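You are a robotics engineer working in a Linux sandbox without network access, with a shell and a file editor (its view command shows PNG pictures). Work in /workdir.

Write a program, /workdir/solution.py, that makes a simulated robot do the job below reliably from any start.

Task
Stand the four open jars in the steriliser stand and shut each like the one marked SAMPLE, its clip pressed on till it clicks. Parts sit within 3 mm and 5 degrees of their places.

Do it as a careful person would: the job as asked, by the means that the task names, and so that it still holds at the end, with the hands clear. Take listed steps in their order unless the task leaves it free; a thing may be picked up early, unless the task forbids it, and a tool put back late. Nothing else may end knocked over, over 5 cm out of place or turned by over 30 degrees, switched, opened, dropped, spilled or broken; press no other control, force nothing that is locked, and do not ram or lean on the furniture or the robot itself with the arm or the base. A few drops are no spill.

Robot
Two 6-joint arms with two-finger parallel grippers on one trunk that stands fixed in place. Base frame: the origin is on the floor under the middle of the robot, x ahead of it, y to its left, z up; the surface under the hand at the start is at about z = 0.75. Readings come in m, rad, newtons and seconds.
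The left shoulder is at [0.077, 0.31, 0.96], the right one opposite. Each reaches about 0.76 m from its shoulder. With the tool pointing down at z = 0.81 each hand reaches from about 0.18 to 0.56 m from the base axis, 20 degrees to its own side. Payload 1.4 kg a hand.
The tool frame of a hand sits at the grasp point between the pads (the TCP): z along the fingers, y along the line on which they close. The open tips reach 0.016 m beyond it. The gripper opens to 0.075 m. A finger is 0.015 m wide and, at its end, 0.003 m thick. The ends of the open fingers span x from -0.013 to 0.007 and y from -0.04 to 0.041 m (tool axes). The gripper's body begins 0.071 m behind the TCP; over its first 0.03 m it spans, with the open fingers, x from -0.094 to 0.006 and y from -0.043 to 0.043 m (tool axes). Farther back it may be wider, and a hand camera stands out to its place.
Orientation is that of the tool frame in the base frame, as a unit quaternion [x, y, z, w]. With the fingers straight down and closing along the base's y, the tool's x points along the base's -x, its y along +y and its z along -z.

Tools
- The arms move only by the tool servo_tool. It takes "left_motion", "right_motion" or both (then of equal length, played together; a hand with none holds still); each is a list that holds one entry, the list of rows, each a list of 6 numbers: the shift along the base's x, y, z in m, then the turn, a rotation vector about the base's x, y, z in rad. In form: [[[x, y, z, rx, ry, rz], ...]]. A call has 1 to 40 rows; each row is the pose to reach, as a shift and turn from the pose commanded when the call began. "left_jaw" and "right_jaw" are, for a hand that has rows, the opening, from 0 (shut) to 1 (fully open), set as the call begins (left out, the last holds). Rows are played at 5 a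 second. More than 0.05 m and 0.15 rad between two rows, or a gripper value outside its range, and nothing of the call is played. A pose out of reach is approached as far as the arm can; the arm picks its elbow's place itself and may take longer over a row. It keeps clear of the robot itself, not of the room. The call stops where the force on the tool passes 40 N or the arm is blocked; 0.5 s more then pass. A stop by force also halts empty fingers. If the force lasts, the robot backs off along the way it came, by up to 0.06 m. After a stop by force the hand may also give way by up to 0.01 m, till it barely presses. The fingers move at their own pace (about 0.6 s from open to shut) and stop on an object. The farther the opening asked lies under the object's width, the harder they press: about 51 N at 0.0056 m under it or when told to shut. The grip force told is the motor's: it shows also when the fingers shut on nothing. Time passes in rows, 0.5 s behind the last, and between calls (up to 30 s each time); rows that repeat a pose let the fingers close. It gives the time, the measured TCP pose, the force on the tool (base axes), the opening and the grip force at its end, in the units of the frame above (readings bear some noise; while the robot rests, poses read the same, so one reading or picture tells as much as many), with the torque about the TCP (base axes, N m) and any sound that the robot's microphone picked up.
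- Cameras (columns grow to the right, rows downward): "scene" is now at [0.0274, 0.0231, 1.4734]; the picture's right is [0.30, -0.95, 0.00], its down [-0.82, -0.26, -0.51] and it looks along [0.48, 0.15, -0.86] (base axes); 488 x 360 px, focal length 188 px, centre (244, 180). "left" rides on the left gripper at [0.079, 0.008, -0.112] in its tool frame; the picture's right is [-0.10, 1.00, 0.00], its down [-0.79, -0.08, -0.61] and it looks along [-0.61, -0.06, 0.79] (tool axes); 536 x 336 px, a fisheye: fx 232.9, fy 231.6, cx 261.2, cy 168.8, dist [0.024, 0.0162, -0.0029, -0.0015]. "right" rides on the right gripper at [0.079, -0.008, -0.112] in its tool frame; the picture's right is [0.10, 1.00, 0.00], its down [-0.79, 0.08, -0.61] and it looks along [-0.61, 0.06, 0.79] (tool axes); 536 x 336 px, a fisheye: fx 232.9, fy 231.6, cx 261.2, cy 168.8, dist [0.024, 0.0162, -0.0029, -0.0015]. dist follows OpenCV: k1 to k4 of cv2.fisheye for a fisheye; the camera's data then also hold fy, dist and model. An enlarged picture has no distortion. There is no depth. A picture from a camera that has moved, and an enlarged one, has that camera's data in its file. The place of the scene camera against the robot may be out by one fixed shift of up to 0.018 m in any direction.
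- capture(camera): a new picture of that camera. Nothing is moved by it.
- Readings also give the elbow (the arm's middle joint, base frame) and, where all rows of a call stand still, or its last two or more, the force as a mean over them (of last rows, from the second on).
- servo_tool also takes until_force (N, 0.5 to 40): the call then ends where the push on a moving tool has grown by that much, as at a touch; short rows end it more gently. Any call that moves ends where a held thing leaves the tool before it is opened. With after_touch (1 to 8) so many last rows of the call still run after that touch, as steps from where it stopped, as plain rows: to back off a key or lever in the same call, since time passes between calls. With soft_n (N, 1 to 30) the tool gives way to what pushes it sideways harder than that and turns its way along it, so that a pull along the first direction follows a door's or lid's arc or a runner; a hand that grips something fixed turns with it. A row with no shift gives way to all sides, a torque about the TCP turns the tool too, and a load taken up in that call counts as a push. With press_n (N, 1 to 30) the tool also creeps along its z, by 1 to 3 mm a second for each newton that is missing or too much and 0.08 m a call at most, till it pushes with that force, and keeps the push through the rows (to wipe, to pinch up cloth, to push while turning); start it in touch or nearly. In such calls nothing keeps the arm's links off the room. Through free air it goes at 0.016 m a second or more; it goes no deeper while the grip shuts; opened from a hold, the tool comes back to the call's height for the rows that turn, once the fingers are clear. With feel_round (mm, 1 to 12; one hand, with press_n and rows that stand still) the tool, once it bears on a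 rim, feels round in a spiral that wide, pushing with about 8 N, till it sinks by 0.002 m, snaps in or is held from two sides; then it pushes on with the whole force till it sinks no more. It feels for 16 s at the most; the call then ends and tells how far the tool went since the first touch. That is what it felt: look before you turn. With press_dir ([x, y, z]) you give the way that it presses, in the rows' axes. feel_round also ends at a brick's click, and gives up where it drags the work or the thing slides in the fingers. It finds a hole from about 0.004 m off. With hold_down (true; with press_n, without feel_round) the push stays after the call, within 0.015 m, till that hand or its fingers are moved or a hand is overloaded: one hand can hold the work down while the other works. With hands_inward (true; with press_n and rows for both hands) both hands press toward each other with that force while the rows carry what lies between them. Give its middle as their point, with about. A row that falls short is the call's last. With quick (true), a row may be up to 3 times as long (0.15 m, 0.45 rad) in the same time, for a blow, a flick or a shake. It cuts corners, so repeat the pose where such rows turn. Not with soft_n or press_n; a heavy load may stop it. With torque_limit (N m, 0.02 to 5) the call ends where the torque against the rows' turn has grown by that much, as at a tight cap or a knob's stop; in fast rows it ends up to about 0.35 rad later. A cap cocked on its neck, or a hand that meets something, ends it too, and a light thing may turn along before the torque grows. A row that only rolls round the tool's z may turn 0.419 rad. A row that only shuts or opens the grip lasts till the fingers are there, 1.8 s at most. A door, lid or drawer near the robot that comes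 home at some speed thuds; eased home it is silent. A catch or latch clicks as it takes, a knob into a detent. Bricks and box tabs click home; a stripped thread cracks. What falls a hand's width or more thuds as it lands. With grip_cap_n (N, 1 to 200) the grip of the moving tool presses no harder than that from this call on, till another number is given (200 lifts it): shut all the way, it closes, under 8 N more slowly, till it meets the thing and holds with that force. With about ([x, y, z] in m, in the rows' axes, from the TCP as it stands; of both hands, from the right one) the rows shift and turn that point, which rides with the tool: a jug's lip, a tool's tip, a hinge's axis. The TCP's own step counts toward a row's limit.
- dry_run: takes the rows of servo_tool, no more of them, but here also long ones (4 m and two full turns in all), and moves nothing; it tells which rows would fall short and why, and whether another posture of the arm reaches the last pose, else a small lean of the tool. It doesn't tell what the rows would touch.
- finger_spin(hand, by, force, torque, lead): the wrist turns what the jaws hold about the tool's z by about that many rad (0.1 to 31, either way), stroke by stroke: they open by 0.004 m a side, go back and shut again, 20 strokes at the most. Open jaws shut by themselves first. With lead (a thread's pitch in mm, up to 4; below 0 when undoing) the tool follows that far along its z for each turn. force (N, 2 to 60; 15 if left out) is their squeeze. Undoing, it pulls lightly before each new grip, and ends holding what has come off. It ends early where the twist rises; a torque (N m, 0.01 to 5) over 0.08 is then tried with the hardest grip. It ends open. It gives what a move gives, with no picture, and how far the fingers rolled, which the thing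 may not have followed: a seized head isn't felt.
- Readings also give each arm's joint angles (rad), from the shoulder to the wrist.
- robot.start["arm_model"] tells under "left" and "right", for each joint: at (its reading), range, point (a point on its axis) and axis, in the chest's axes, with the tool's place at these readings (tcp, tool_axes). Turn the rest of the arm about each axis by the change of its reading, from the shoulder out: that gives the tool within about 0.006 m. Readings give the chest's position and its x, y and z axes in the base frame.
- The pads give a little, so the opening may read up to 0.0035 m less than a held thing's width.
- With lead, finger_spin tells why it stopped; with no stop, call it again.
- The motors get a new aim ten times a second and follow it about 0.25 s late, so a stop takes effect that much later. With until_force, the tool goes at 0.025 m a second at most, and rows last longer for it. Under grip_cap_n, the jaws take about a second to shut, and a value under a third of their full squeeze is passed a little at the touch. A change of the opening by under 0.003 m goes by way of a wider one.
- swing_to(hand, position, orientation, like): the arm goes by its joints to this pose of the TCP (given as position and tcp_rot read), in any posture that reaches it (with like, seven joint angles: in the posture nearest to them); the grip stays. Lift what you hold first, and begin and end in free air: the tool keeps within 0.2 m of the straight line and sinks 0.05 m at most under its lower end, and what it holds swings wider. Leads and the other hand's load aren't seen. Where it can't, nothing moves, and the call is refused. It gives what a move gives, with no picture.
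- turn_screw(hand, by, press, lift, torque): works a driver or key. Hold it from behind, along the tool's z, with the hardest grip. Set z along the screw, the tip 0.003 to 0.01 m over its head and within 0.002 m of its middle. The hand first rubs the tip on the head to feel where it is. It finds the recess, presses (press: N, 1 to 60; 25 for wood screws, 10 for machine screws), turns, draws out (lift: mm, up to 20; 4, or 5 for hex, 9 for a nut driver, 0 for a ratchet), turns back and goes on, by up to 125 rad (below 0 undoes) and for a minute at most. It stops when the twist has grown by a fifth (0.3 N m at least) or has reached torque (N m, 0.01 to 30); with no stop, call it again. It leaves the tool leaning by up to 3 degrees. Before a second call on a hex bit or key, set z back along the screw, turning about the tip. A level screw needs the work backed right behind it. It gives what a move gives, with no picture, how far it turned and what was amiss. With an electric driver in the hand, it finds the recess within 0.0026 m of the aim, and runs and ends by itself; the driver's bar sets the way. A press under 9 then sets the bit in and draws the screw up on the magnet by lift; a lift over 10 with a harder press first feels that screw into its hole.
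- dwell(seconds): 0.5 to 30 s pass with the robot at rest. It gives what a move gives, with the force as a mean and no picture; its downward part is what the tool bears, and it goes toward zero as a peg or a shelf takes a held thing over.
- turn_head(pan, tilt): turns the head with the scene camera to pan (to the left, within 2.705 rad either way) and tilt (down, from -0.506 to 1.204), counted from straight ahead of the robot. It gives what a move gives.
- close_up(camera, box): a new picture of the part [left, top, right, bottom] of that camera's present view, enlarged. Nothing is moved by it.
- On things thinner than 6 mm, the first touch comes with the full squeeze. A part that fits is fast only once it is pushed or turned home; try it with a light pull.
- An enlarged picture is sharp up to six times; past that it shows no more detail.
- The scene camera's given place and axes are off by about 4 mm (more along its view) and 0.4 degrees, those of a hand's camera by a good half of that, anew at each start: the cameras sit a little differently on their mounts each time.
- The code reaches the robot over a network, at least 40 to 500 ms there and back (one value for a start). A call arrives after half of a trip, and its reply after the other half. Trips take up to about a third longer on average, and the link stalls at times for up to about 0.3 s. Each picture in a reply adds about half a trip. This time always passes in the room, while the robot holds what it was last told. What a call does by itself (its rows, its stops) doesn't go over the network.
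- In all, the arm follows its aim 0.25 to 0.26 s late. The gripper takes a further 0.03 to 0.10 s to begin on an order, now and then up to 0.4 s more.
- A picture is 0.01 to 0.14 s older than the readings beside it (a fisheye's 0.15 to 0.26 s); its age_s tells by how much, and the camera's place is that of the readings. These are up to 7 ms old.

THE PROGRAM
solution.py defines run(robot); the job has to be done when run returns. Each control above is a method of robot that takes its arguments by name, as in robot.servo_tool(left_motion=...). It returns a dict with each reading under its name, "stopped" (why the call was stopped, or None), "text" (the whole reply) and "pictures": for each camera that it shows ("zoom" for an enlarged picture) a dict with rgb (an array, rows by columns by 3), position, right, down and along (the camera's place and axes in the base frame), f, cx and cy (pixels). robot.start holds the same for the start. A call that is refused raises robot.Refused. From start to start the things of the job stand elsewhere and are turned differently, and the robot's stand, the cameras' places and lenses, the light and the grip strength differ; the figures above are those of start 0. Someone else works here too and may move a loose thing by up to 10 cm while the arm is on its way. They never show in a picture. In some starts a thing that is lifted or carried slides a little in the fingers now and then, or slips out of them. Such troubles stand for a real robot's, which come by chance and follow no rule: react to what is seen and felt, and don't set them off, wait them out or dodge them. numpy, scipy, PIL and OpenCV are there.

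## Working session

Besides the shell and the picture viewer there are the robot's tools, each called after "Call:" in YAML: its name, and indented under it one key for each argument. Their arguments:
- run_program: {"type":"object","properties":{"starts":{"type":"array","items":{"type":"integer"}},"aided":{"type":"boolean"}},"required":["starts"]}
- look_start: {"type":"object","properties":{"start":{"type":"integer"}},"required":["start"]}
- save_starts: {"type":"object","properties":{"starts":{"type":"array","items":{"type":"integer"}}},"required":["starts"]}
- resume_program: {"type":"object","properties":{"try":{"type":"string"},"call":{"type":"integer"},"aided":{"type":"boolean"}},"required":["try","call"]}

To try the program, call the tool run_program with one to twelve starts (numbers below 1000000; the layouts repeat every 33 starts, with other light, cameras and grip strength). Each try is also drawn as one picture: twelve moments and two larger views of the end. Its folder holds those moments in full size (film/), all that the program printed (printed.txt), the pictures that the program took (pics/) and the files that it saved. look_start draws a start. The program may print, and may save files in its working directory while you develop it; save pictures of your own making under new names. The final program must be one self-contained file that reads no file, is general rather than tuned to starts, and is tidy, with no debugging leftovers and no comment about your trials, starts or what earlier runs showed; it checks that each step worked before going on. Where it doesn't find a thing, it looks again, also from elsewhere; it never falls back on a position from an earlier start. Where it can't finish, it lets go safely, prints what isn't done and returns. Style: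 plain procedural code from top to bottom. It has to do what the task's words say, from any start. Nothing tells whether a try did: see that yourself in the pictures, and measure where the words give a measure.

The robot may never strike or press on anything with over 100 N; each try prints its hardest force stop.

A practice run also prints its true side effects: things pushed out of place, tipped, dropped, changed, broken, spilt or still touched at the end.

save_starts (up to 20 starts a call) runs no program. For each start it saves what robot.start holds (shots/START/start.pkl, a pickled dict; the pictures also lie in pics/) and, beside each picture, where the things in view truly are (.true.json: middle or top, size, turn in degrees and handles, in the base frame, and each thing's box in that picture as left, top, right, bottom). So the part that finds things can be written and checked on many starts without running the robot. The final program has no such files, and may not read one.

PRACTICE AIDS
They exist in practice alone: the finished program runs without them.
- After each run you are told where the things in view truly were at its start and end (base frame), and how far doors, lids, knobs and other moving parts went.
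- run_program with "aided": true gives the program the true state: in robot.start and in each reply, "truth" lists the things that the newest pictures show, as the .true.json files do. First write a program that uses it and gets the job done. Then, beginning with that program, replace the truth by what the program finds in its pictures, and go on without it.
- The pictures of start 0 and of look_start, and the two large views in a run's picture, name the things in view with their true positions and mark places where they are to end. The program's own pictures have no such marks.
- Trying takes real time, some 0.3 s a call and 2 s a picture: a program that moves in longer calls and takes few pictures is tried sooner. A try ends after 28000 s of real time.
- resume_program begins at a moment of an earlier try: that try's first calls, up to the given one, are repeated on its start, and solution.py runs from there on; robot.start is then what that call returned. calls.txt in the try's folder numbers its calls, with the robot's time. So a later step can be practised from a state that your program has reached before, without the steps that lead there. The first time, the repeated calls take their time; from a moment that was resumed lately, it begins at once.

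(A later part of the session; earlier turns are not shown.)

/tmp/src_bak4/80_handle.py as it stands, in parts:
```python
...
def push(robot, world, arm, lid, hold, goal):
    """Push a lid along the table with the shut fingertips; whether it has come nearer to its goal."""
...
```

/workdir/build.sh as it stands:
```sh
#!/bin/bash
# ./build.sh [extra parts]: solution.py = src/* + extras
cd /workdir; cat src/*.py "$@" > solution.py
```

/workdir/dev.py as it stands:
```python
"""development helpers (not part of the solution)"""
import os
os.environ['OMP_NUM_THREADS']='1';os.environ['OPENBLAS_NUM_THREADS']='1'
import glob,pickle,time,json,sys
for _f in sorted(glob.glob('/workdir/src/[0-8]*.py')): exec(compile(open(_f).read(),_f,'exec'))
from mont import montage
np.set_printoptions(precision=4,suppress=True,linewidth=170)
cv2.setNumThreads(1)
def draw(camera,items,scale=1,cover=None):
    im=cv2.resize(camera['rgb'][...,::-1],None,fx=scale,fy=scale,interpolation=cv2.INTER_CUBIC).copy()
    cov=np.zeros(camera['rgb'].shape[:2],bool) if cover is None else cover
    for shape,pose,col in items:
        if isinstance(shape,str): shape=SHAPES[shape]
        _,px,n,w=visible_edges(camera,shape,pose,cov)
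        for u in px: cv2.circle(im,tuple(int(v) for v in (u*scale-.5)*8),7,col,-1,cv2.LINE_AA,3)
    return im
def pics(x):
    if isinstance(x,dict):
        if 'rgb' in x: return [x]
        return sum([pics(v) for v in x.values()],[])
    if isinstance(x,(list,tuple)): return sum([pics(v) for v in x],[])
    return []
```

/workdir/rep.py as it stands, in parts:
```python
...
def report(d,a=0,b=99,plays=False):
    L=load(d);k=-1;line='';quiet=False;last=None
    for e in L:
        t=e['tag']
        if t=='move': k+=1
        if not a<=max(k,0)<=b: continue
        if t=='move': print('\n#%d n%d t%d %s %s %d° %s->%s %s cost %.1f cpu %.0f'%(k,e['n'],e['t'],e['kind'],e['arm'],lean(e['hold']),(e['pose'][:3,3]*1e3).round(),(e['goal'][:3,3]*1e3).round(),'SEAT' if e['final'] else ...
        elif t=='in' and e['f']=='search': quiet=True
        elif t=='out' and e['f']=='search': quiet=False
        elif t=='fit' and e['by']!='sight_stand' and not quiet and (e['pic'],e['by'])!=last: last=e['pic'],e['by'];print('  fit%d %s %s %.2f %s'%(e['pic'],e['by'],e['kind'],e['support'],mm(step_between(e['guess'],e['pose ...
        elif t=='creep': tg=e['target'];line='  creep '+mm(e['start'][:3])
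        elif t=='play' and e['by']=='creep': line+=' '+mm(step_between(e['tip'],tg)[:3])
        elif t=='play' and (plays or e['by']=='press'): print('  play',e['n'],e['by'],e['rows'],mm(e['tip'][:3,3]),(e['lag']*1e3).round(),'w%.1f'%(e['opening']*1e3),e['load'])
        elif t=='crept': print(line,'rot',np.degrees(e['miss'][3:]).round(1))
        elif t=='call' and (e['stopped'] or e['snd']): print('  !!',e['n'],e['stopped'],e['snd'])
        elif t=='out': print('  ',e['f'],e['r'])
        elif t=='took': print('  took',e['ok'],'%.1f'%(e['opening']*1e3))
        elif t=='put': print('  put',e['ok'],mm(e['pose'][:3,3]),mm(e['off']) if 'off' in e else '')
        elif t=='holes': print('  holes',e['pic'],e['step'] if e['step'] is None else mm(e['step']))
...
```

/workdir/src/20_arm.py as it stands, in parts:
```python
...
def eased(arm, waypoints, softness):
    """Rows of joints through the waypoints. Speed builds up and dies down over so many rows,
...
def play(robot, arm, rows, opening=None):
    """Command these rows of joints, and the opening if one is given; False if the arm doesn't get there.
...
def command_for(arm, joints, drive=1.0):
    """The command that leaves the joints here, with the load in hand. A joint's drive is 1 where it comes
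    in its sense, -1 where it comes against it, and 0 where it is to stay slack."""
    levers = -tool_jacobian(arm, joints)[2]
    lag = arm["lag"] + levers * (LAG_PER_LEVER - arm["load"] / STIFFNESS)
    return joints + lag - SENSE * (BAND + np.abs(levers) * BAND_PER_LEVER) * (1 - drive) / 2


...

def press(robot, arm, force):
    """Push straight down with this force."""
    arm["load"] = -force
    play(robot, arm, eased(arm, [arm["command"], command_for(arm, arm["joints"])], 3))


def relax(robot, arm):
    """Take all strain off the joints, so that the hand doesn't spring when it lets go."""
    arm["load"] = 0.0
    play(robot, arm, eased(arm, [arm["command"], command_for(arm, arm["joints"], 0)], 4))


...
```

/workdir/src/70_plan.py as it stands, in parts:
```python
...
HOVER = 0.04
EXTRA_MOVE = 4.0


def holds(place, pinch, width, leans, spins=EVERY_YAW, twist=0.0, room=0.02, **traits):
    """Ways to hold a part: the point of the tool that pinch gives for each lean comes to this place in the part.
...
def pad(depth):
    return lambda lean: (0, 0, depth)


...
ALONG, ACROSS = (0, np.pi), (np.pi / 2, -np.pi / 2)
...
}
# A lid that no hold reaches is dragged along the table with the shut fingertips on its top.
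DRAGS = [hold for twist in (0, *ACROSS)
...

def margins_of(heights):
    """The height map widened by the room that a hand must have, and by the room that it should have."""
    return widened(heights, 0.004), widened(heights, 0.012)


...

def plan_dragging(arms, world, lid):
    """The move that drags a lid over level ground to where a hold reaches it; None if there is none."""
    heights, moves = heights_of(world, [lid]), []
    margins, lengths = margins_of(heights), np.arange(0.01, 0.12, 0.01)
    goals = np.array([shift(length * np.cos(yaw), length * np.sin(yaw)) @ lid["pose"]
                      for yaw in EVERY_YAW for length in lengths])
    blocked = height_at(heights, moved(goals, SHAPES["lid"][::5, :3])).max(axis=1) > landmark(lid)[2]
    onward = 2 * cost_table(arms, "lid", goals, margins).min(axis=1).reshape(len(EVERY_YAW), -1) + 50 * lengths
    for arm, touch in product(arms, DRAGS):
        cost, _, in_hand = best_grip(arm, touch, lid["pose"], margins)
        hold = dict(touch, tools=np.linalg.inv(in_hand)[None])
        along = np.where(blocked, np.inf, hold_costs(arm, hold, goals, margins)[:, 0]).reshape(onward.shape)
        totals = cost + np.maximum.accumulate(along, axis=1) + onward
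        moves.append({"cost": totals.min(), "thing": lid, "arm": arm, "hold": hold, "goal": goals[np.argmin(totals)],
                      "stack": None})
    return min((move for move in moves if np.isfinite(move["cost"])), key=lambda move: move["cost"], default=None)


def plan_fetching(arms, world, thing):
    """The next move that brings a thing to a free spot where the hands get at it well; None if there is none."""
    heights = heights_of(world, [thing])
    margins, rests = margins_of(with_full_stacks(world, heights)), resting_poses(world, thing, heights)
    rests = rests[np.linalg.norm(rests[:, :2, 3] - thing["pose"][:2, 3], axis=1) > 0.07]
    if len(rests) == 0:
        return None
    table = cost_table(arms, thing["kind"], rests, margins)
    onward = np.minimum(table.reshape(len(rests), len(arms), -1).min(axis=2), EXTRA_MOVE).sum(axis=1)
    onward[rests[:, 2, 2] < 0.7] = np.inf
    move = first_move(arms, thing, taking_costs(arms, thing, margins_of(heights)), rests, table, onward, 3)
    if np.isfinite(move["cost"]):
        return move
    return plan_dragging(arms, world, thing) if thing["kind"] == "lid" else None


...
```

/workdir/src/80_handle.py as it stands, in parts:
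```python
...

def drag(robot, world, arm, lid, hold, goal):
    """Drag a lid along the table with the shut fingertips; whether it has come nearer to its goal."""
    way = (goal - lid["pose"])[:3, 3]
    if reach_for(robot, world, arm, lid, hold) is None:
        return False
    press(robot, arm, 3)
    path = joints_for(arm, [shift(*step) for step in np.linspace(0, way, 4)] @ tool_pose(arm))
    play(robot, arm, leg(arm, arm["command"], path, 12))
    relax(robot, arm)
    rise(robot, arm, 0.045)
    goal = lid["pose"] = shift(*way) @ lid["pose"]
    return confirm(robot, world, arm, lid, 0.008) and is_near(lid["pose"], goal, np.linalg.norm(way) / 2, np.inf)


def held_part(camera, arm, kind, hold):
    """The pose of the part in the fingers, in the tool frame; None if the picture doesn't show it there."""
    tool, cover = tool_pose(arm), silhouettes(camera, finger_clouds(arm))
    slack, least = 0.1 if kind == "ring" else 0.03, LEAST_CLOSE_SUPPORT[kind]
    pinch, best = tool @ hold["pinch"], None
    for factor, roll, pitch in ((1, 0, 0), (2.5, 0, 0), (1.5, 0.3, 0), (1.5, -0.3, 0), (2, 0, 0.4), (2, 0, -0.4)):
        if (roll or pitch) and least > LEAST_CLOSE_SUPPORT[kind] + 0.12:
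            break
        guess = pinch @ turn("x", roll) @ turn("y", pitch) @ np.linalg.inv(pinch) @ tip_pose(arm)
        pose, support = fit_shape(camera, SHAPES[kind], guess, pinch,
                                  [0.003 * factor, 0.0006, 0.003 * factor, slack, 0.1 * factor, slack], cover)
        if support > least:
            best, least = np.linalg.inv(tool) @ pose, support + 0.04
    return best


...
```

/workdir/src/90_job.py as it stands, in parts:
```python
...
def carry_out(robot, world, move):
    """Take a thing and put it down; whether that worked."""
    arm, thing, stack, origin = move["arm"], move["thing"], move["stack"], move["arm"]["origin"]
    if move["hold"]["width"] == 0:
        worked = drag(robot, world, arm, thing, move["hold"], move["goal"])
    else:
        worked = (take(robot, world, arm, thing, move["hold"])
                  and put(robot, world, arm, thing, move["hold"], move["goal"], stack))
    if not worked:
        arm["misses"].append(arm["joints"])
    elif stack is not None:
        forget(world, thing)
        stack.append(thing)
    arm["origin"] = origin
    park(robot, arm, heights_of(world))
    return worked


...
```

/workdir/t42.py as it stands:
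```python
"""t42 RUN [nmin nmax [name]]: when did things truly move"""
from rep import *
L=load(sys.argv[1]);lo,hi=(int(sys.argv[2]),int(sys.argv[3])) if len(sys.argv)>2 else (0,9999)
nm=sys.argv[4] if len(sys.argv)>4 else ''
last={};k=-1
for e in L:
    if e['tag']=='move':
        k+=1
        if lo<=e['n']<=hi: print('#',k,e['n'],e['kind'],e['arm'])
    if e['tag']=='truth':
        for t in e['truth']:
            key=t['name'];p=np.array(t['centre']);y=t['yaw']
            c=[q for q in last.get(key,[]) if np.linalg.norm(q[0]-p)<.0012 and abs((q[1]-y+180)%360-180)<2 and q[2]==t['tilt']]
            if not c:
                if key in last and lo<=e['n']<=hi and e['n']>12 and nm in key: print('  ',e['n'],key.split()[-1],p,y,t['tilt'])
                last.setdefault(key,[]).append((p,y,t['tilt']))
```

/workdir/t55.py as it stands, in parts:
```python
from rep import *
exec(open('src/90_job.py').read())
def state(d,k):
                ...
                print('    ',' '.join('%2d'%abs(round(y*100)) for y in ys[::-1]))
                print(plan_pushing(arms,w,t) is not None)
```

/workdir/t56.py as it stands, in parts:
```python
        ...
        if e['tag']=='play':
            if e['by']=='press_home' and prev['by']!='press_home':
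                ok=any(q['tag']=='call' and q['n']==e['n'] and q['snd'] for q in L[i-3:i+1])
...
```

Call:
resume_program:
  try: "027_start100"
  call: 124
  aided: true

```text
start 100: the program ran to its end; ended at 333 s after 53 calls; force stops 0; side effects: none; picture: runs/030_start100/film.png
truly, at the start (base frame, m): steriliser stand middle [0.51, 0.06, 0.783], turned -90.0 degrees; ratatouille jar middle [0.388, 0.268, 0.799], turned -90.0 degrees; orange rubber ring middle [0.379, 0.425, 0.777], turned 90.0 degrees; glass jar lid middle [0.32, 0.146, 0.769], turned 158.0 degrees; ratatouille jar middle [0.32, 0.056, 0.799], turned 162.0 degrees; orange rubber ring middle [0.453, 0.425, 0.777], turned 105.0 degrees; glass jar lid middle [0.37, -0.205, 0.769], turned -90.0 degrees; ratatouille jar middle [0.695, 0.059, 0.787], turned -1.0 degrees; orange rubber ring middle [0.527, 0.425, 0.777], turned 120.0 degrees; glass jar lid middle [0.401, -0.294, 0.769], turned -132.0 degrees; ratatouille jar middle [0.54, 0.33, 0.799], turned 105.0 degrees; orange rubber ring middle [0.601, 0.425, 0.777], turned 135.0 degrees; glass jar lid middle [0.693, -0.028, 0.757], turned -135.0 degrees; steel spring clip middle [0.7, -0.223, 0.771], turned 143.0 degrees; steel spring clip middle [0.564, -0.197, 0.783], turned -65.0 degrees; steel spring clip middle [0.47, -0.138, 0.783], turned -170.0 degrees
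truly, at the end (base frame, m): steriliser stand middle [0.51, 0.06, 0.783], turned -90.0 degrees; ratatouille jar middle [0.388, 0.268, 0.799], turned -90.0 degrees; orange rubber ring middle [0.379, 0.425, 0.777], turned 90.0 degrees; glass jar lid middle [0.32, 0.146, 0.769], turned 158.0 degrees; ratatouille jar middle [0.32, 0.056, 0.799], turned 162.0 degrees; orange rubber ring middle [0.453, 0.425, 0.777], turned 105.0 degrees; glass jar lid middle [0.37, -0.205, 0.769], turned -90.0 degrees; ratatouille jar middle [0.36, -0.087, 0.799], turned -32.0 degrees; orange rubber ring middle [0.527, 0.425, 0.777], turned 120.0 degrees; glass jar lid middle [0.401, -0.294, 0.769], turned -132.0 degrees; ratatouille jar middle [0.54, 0.33, 0.799], turned 105.0 degrees; orange rubber ring middle [0.601, 0.425, 0.777], turned 135.0 degrees; glass jar lid middle [0.693, -0.028, 0.757], turned -135.0 degrees; steel spring clip middle [0.7, -0.223, 0.771], turned 143.0 degrees; steel spring clip middle [0.564, -0.197, 0.783], turned -65.0 degrees; steel spring clip middle [0.47, -0.138, 0.783], turned -170.0 degrees
```

```bash
cd /workdir && python3 - <<'E' | cut -c1-150
from rep import *
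report('030_start100',plays=True)
E
cat runs/030*/printed.txt; python3 t42.py 030_start100
```

```text
#0 n6 t0 lid right 29° [684. -34. 751.]->[ 666. -101.  751.] rest cost 18.1 cpu 6
  play 7 travel 25 (640.7 -53.3 946.8) [  9.  35. -12. -32.  19. -18.] w0.0 0.0
  play 9 arrive 18 (664.5 -46.2 812.0) [  9.  36.   7. -18. -22.  16.] w0.0 0.0
  play 10 hand_view 1 (664.4 -46.2 811.7) [  9.  36.   6. -17. -22.  17.] w0.0 0.0
  fit11 refit lid 0.64 (2.1 0.3 -2.0|-1.2 1.4 -0.4)
  creep (2.7 2.0 -35.1) (0.2 -0.1 -7.2) (0.3 1.4 -1.1) rot [0.1 1.  1.8]
  play 14 press 4 (665.5 -45.5 774.6) [  8.  72.  17.  61. -37.  26.] w0.0 -3
  play 15 drag 14 (643.2 -108.4 764.8) [-18. -26.  26.  45.   3.  23.] w0.0 -3
  play 16 relax 4 (643.9 -107.6 765.0) [-0. -7. -3.  2. -2.  3.] w0.0 0.0
  play 17 rise 8 (644.9 -106.6 812.1) [ -2. -41. -13.  34.   9.   1.] w0.0 0.0
  play 18 hand_view 1 (644.7 -106.7 812.0) [ -2. -41. -13.  33.   9.   1.] w0.0 0.0
  fit19 refit lid 0.09 (-2.6 7.8 -2.0|-0.7 -3.2 -0.0)
   drag False
  play 20 travel 11 (645.1 -106.8 955.9) [  1. -43. -20.  21.  -3.   1.] w0.0 0.0
  play 21 travel 24 (181.5 -481.1 1001.7) [ -9. -19.  14.  23. -21.  16.] w0.0 0.0
  play 23 arrive 15 (180.6 -481.0 1001.6) [  9.  14.  17. -23. -21.  12.] w0.0 0.0

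#1 n29 t286 lid right 14° [684. -34. 751.]->[669. -60. 751.] rest cost 19.0 cpu 5
  play 30 travel 25 (638.2 -42.9 942.9) [  4.  22.   4. -39. -16. -15.] w0.0 0.0
  play 32 arrive 17 (662.8 -39.9 811.7) [  8.  33.  10. -18. -19.  19.] w0.0 0.0
  play 33 hand_view 1 (662.9 -39.9 811.6) [  7.  32.  10. -18. -17.  17.] w0.0 0.0
  fit34 refit lid 0.65 (2.0 0.2 -2.1|-1.1 1.5 -0.1)
  creep (2.8 1.1 -34.1) (1.4 0.8 -7.6) (-0.8 -0.4 -4.2) (-0.1 -0.3 -0.2) rot [-0.7  2.4  0.9]
  play 38 press 4 (665.4 -38.5 775.2) [  7.  68.  22.  67. -25.  23.] w0.0 -3
  play 39 drag 13 (644.6 -64.5 764.0) [-12. -25.  28.  37.  13.  23.] w0.0 -3
  play 40 relax 4 (644.8 -63.5 764.1) [-1. -9. -3.  2. -0.  4.] w0.0 0.0
  play 41 rise 8 (645.4 -62.9 811.0) [ -1. -46.  -7.  27.   1.   1.] w0.0 0.0
  play 42 hand_view 1 (645.0 -63.1 810.7) [ -1. -46.  -7.  24.   1.   1.] w0.0 0.0
  fit43 refit lid 0.08 (-6.3 0.2 -2.8|-0.2 -0.6 -0.0)
   drag False
  play 44 travel 11 (644.7 -63.5 953.5) [  1. -42. -26.  24.  -4.  -0.] w0.0 0.0
  play 45 travel 24 (179.3 -481.8 1000.3) [ -9. -23.  13.  22.  20.  19.] w0.0 0.0
  play 47 arrive 15 (181.2 -480.5 1001.5) [  6.  18.  15. -18. -20.  16.] w0.0 0.0
# 0 6 lid right
# 1 29 lid right
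```

```bash
cd /workdir && cat > exp/drag.py <<'E'
DRAGS=holds((-0.016, 0, 0.015), lowest_corner, 0.0, range(20, 60, 2), room=0)
E
./build.sh exp/dbg.py exp/state.py exp/drag.py
```

```text
(no output)
```

Call:
resume_program:
  try: "027_start100"
  call: 124
  aided: true

```text
start 100: the program ran to its end; ended at 360 s after 65 calls; force stops 0; side effects: none; picture: runs/031_start100/film.png
truly, at the start (base frame, m): steriliser stand middle [0.51, 0.06, 0.783], turned -90.0 degrees; ratatouille jar middle [0.388, 0.268, 0.799], turned -90.0 degrees; orange rubber ring middle [0.379, 0.425, 0.777], turned 90.0 degrees; glass jar lid middle [0.32, 0.146, 0.769], turned 158.0 degrees; ratatouille jar middle [0.32, 0.056, 0.799], turned 162.0 degrees; orange rubber ring middle [0.453, 0.425, 0.777], turned 105.0 degrees; glass jar lid middle [0.37, -0.205, 0.769], turned -90.0 degrees; ratatouille jar middle [0.695, 0.059, 0.787], turned -1.0 degrees; orange rubber ring middle [0.527, 0.425, 0.777], turned 120.0 degrees; glass jar lid middle [0.401, -0.294, 0.769], turned -132.0 degrees; ratatouille jar middle [0.54, 0.33, 0.799], turned 105.0 degrees; orange rubber ring middle [0.601, 0.425, 0.777], turned 135.0 degrees; glass jar lid middle [0.693, -0.028, 0.757], turned -135.0 degrees; steel spring clip middle [0.7, -0.223, 0.771], turned 143.0 degrees; steel spring clip middle [0.564, -0.197, 0.783], turned -65.0 degrees; steel spring clip middle [0.47, -0.138, 0.783], turned -170.0 degrees
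truly, at the end (base frame, m): steriliser stand middle [0.51, 0.06, 0.783], turned -90.0 degrees; ratatouille jar middle [0.388, 0.268, 0.799], turned -90.0 degrees; orange rubber ring middle [0.379, 0.425, 0.777], turned 90.0 degrees; glass jar lid middle [0.32, 0.146, 0.769], turned 158.0 degrees; ratatouille jar middle [0.32, 0.056, 0.799], turned 162.0 degrees; orange rubber ring middle [0.453, 0.425, 0.777], turned 105.0 degrees; glass jar lid middle [0.37, -0.205, 0.769], turned -90.0 degrees; ratatouille jar middle [0.36, -0.087, 0.799], turned -32.0 degrees; orange rubber ring middle [0.527, 0.425, 0.777], turned 120.0 degrees; glass jar lid middle [0.401, -0.294, 0.769], turned -132.0 degrees; ratatouille jar middle [0.54, 0.33, 0.799], turned 105.0 degrees; orange rubber ring middle [0.601, 0.425, 0.777], turned 135.0 degrees; glass jar lid middle [0.693, -0.028, 0.757], turned -135.0 degrees; steel spring clip middle [0.7, -0.223, 0.771], turned 143.0 degrees; steel spring clip middle [0.564, -0.197, 0.783], turned -65.0 degrees; steel spring clip middle [0.47, -0.138, 0.783], turned -170.0 degrees
```

```bash
cd /workdir && python3 - <<'E' | cut -c1-150 | grep -v -E 'travel|arrive|hand_view'
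from rep import *
report('031_start100',plays=True)
E
cat runs/031*/printed.txt; python3 t42.py 031_start100
```

```text
#0 n6 t0 lid right 30° [684. -34. 751.]->[670. -48. 751.] rest cost 22.6 cpu 5
  fit11 refit lid 0.60 (3.0 0.1 -1.8|-1.3 1.3 0.5)
  creep (3.3 0.7 -35.5) (0.5 -0.2 -8.0) (-2.7 -0.8 -7.5) (-1.7 -0.5 -4.2) (-1.1 -0.6 -1.0) rot [-0.7  2.5  0.6]
  play 16 press 4 (668.0 -44.5 778.0) [  7.  79.   8.  73. -22.  16.] w0.0 -3
  play 17 drag 13 (646.0 -60.0 765.8) [-10. -16.  12.  34.  12.  14.] w0.0 -3
  play 18 relax 4 (646.3 -59.2 766.0) [-1. -7. -3.  2.  0.  2.] w0.0 0.0
  play 19 rise 8 (644.1 -59.1 808.9) [ -1. -47.  -8.  15.  -2.  -1.] w0.0 0.0
  fit21 refit lid 0.54 (14.2 12.8 1.0|0.2 -0.1 0.3)
   drag False

#1 n31 t291 lid right 32° [687. -35. 751.]->[670. -45. 751.] rest cost 26.0 cpu 5
  fit36 refit lid 0.60 (0.2 1.5 -2.3|-0.1 0.1 0.3)
  creep (0.7 1.3 -37.1) (-0.0 -0.7 -9.4) (-5.1 -1.4 -9.4) rot [-0.4  1.7  0.2]
  play 39 rise 8 (671.4 -45.8 823.7) [  3. -43. -11.  22.  -6.  -3.] w0.0 0.0
  fit45 refit lid 0.59 (0.4 -0.1 0.1|-0.1 -0.1 0.3)
  creep (1.2 0.5 -34.1) (-1.6 0.5 -10.0) (-1.5 -2.7 -6.1) (-1.3 -1.4 -3.0) (-1.9 -1.0 -1.4) rot [0.3 0.6 0.5]
  play 50 press 4 (670.9 -44.3 778.0) [  7.  72.  22.  67. -21.  12.] w0.0 -3
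  play 51 drag 13 (655.6 -53.1 779.8) [ -3. -16.  46.  36.   0.  10.] w0.0 -3
  play 52 relax 4 (656.1 -51.5 780.1) [-1. -7. -2.  3. -3.  1.] w0.0 0.0
  play 53 rise 8 (656.2 -51.8 823.8) [  1. -49.  -6.  22.  -4.  -5.] w0.0 0.0
  fit55 refit lid 0.60 (16.6 8.5 1.2|0.3 0.0 0.3)
   drag False
# 0 6 lid right
# 1 31 lid right
```

```bash
cd /workdir && python3 - <<'E'
def sub(f,a,b):
    s=open('src/'+f).read();assert s.count(a)==1,(f,a,s.count(a));open('src/'+f,'w').write(s.replace(a,b))
def part(s,a,b): return s[s.index(a):s.index(b)]
old=open('/tmp/src_bak4/70_plan.py').read();new=open('src/70_plan.py').read()
p=part(old,'def plan_pushing','def plan_fetching').replace('level = ','clear = ').replace('cumprod(level)','cumprod(clear)').replace('arm, push in','arm, touch in').replace('push["tools"]','touch["tools"]').replace('dict(push,','dict(touch,')
new=new.replace(part(new,'def plan_dragging','def plan_fetching'),p).replace('plan_dragging','plan_pushing')
new=new.replace(part(new,'# A lid that no hold reaches','def margins_of'),'''# A lid that no hold reaches is pushed along the table with the shut fingertips.
PUSHES = [hold for twist in (0, *ACROSS)
          for hold in holds((0, 0, 0.006), pad(0.016), 0.0, range(20, 60, 5), twist=twist)]


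''').replace('EXTRA_MOVE = 4.0\n','EXTRA_MOVE = 4.0\nPUSH_GAP = 0.014\n')
open('src/70_plan.py','w').write(new)
old=open('/tmp/src_bak4/80_handle.py').read();new=open('src/80_handle.py').read()
new=new.replace(part(new,'def drag(','def held_part'),part(old,'def push(','def held_part'))
new=new.replace('''        press(robot, arm, force)
''','''        arm["load"] = -force
        play(robot, arm, eased(arm, [arm["command"], command_for(arm, arm["joints"])], 3))
''')
open('src/80_handle.py','w').write(new)
s=open('src/20_arm.py').read();open('src/20_arm.py','w').write(s.replace(part(s,'def press(','def relax('),''))
sub('90_job.py','worked = drag(','worked = push(')
for f in ('exp/dbg.py','rep.py'):
    s=open(f).read().replace("'drag'","'push'").replace("'DRAG'","'PUSH'").replace("e['by']=='press'","e['by']=='press_home'");open(f,'w').write(s)
E
./build.sh; python3 lint.py; python3 mkresume.py 027_start112 12 3; ./build.sh exp/dbg.py exp/state.py
```

```text
shadows joints_for {'lower'}
shadows patches {'level'}
unused local pad {'lean'}
shadows resting_poses {'spot'}
unused {'_', 'run'}
long [867, 929, 969, 1034, 1150, 1196, 1279, 1439, 1538, 1722]
call 610
```

Call:
resume_program:
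  try: "027_start112"
  call: 610
  aided: true

```text
start 112: the program ran to its end; ended at 1450 s after 142 calls; force stops 0; side effects: none; picture: runs/032_start112/film.png
truly, at the start (base frame, m): steriliser stand middle [0.57, 0.011, 0.783], turned -2.0 degrees; ratatouille jar middle [0.669, 0.193, 0.791], turned 63.0 degrees; orange rubber ring middle [0.372, 0.387, 0.777], turned 89.0 degrees; glass jar lid middle [0.316, -0.245, 0.769], turned -65.0 degrees; ratatouille jar middle [0.317, 0.217, 0.799], turned 16.0 degrees; orange rubber ring middle [0.446, 0.387, 0.777], turned 104.0 degrees; glass jar lid middle [0.332, -0.337, 0.769], turned 14.0 degrees; ratatouille jar middle [0.342, 0.072, 0.799], turned 88.0 degrees; orange rubber ring middle [0.52, 0.386, 0.777], turned 119.0 degrees; glass jar lid middle [0.397, -0.048, 0.769], turned -127.0 degrees; ratatouille jar middle [0.532, 0.291, 0.799], turned 104.0 degrees; orange rubber ring middle [0.594, 0.385, 0.777], turned 134.0 degrees; glass jar lid middle [0.442, -0.243, 0.769], turned -91.0 degrees; steel spring clip middle [0.428, -0.342, 0.783], turned 100.0 degrees; steel spring clip middle [0.319, -0.015, 0.783], turned -69.0 degrees; steel spring clip middle [0.545, -0.159, 0.783], turned 27.0 degrees
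truly, at the end (base frame, m): steriliser stand middle [0.57, 0.012, 0.783], turned -2.0 degrees; ratatouille jar middle [0.617, -0.038, 0.803], turned 31.0 degrees; orange rubber ring middle [0.621, 0.059, 0.831], turned 59.0 degrees; glass jar lid middle [0.622, 0.059, 0.84], turned -21.0 degrees; ratatouille jar middle [0.525, 0.061, 0.803], turned 16.0 degrees; orange rubber ring middle [0.521, -0.034, 0.831], turned 60.0 degrees; glass jar lid middle [0.522, -0.034, 0.84], turned 74.0 degrees; ratatouille jar middle [0.621, 0.059, 0.803], turned 89.0 degrees; orange rubber ring middle [0.525, 0.061, 0.831], turned 104.0 degrees; glass jar lid middle [0.618, -0.038, 0.84], turned -128.0 degrees; ratatouille jar middle [0.521, -0.034, 0.803], turned 60.0 degrees; orange rubber ring middle [0.617, -0.038, 0.831], turned 102.0 degrees; glass jar lid middle [0.526, 0.062, 0.84], turned -46.0 degrees; steel spring clip middle [0.428, -0.342, 0.783], turned 100.0 degrees; steel spring clip middle [0.319, -0.015, 0.783], turned -69.0 degrees; steel spring clip middle [0.617, -0.038, 0.84], turned 60.0 degrees
```

```bash
cd /workdir && python3 rep.py 032_start112 | cut -c1-150 | grep -v -E 'holes|stack_foot'; cat runs/032*/printed.txt
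```

```text
#0 n6 t0 clip right 48° [ 631. -203.  761.]->[619. -35. 819.] SEAT cost 6.5 cpu 1
  fit11 refit clip 0.64 (2.9 -6.2 -6.7|-6.6 3.4 -6.3)
  fit17 refit clip 0.64 (-1.3 0.3 0.4|-0.3 0.6 -1.3)
  creep (-2.6 0.6 -35.0) (-0.8 -0.3 -10.9) (-0.6 1.0 -1.5) rot [ 0.2  0.6 -0.8]
  took True 16.8
  fit27 held_part clip 0.69 (1.5 2.2 0.3|3.1 -2.5 0.3)
  fit33 held_part clip 0.70 (0.3 0.4 -0.0|1.3 -1.1 -0.2)
  creep (2.2 2.2 -27.5) (-0.0 -0.2 -11.2) (1.2 1.8 0.7) (-0.8 0.2 -1.3) rot [-1.7  1.5 -0.1]
  creep (-0.8 0.2 -5.3) (-1.1 -1.3 -4.0) (-1.6 -1.4 -3.3) rot [-1.8  1.9 -0.1]
   lower True
  fit42 refit clip 0.65 (3.5 0.4 3.8|0.8 -0.0 -0.1)
  put False (474.5 146.4 765.8) (-56.0 79.1 -52.9)

#1 n52 t1272 clip left 48° [ 545. -156.  763.]->[619. -35. 819.] SEAT cost 5.7 cpu 1
  fit57 refit clip 0.66 (0.9 -2.0 2.0|-0.3 -1.2 0.5)
  creep (0.4 -2.5 -31.4) (1.2 -0.1 -8.0) (-0.1 0.9 -1.9) rot [ 0.  -0.4 -0. ]
  took True 16.8
  fit67 held_part clip 0.74 (1.9 -1.2 0.4|-0.4 -0.9 0.3)
  creep (-3.8 3.2 -17.9) (-1.4 2.3 -0.6) (-2.5 0.7 -1.5) (-1.7 1.8 -1.4) (-2.0 1.2 -1.1) rot [1.2 1.8 0.3]
   lower False
  fit77 held_part clip 0.74 (0.2 -0.1 -0.0|-0.1 -0.3 -0.0)
  creep (-0.6 2.6 -17.7) (0.4 0.2 -1.9) rot [0.9 1.3 0. ]
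  creep (0.4 0.2 -30.4) (-0.0 0.5 -11.0) (0.3 0.5 1.8) rot [ 0.1 -0.1  0.1]
  creep (0.3 0.5 -2.2) (-0.6 1.0 -2.1) (-1.1 1.2 -2.0) rot [0.3 0.1 0.1]
   lower True
  !! 83 None ['heard: snap']
  play 83 press_home 4 (618.4 -36.1 815.0) [  9.  71.  46.  70. -16.   9.] w16.8 -4
   press_home True
  put True (619.2 -36.1 820.8) (-0.1 -1.4 2.1)

#2 n97 t1359 clip right 54° [475. 146. 766.]->[624.  62. 819.] SEAT cost 6.8 cpu 1
  fit102 refit clip 0.65 (-2.1 1.9 -2.0|0.3 -0.5 0.2)
  creep (-1.9 1.4 -38.3) (1.3 0.6 -5.7) (-1.1 -0.4 -1.1) rot [ 0.6 -0.1  0. ]
  took True 16.8
  fit112 held_part clip 0.82 (-1.9 -0.1 -0.7|-1.1 5.8 0.2)
  fit118 held_part clip 0.81 (0.2 -0.0 0.0|-0.1 -0.1 0.1)
  creep (-1.8 0.6 -15.3) (0.5 -0.3 -2.5) rot [-0.6  0.6 -0.5]
  creep (0.5 -0.3 -31.0) (-1.2 -1.0 -12.4) (0.5 0.4 2.6) rot [ 0.6 -0.4 -0.2]
  creep (0.5 0.4 -1.4) (0.2 -0.5 -1.2) rot [ 0.5 -0.3 -0.3]
   lower True
  play 123 press_home 4 (621.0 63.3 815.8) [ 4. 72. 37. 92.  0. 16.] w16.8 -4
  !! 127 None ['heard: snap']
  play 127 press_home 6 (621.5 62.1 814.0) [  6.  93.  60. 116.   2.  15.] w16.8 -6
   press_home True
  put True (625.6 60.3 820.7) (2.3 -0.8 2.0)
```

```bash
cd /workdir && ./build.sh exp/dbg.py
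```

```text
(no output)
```

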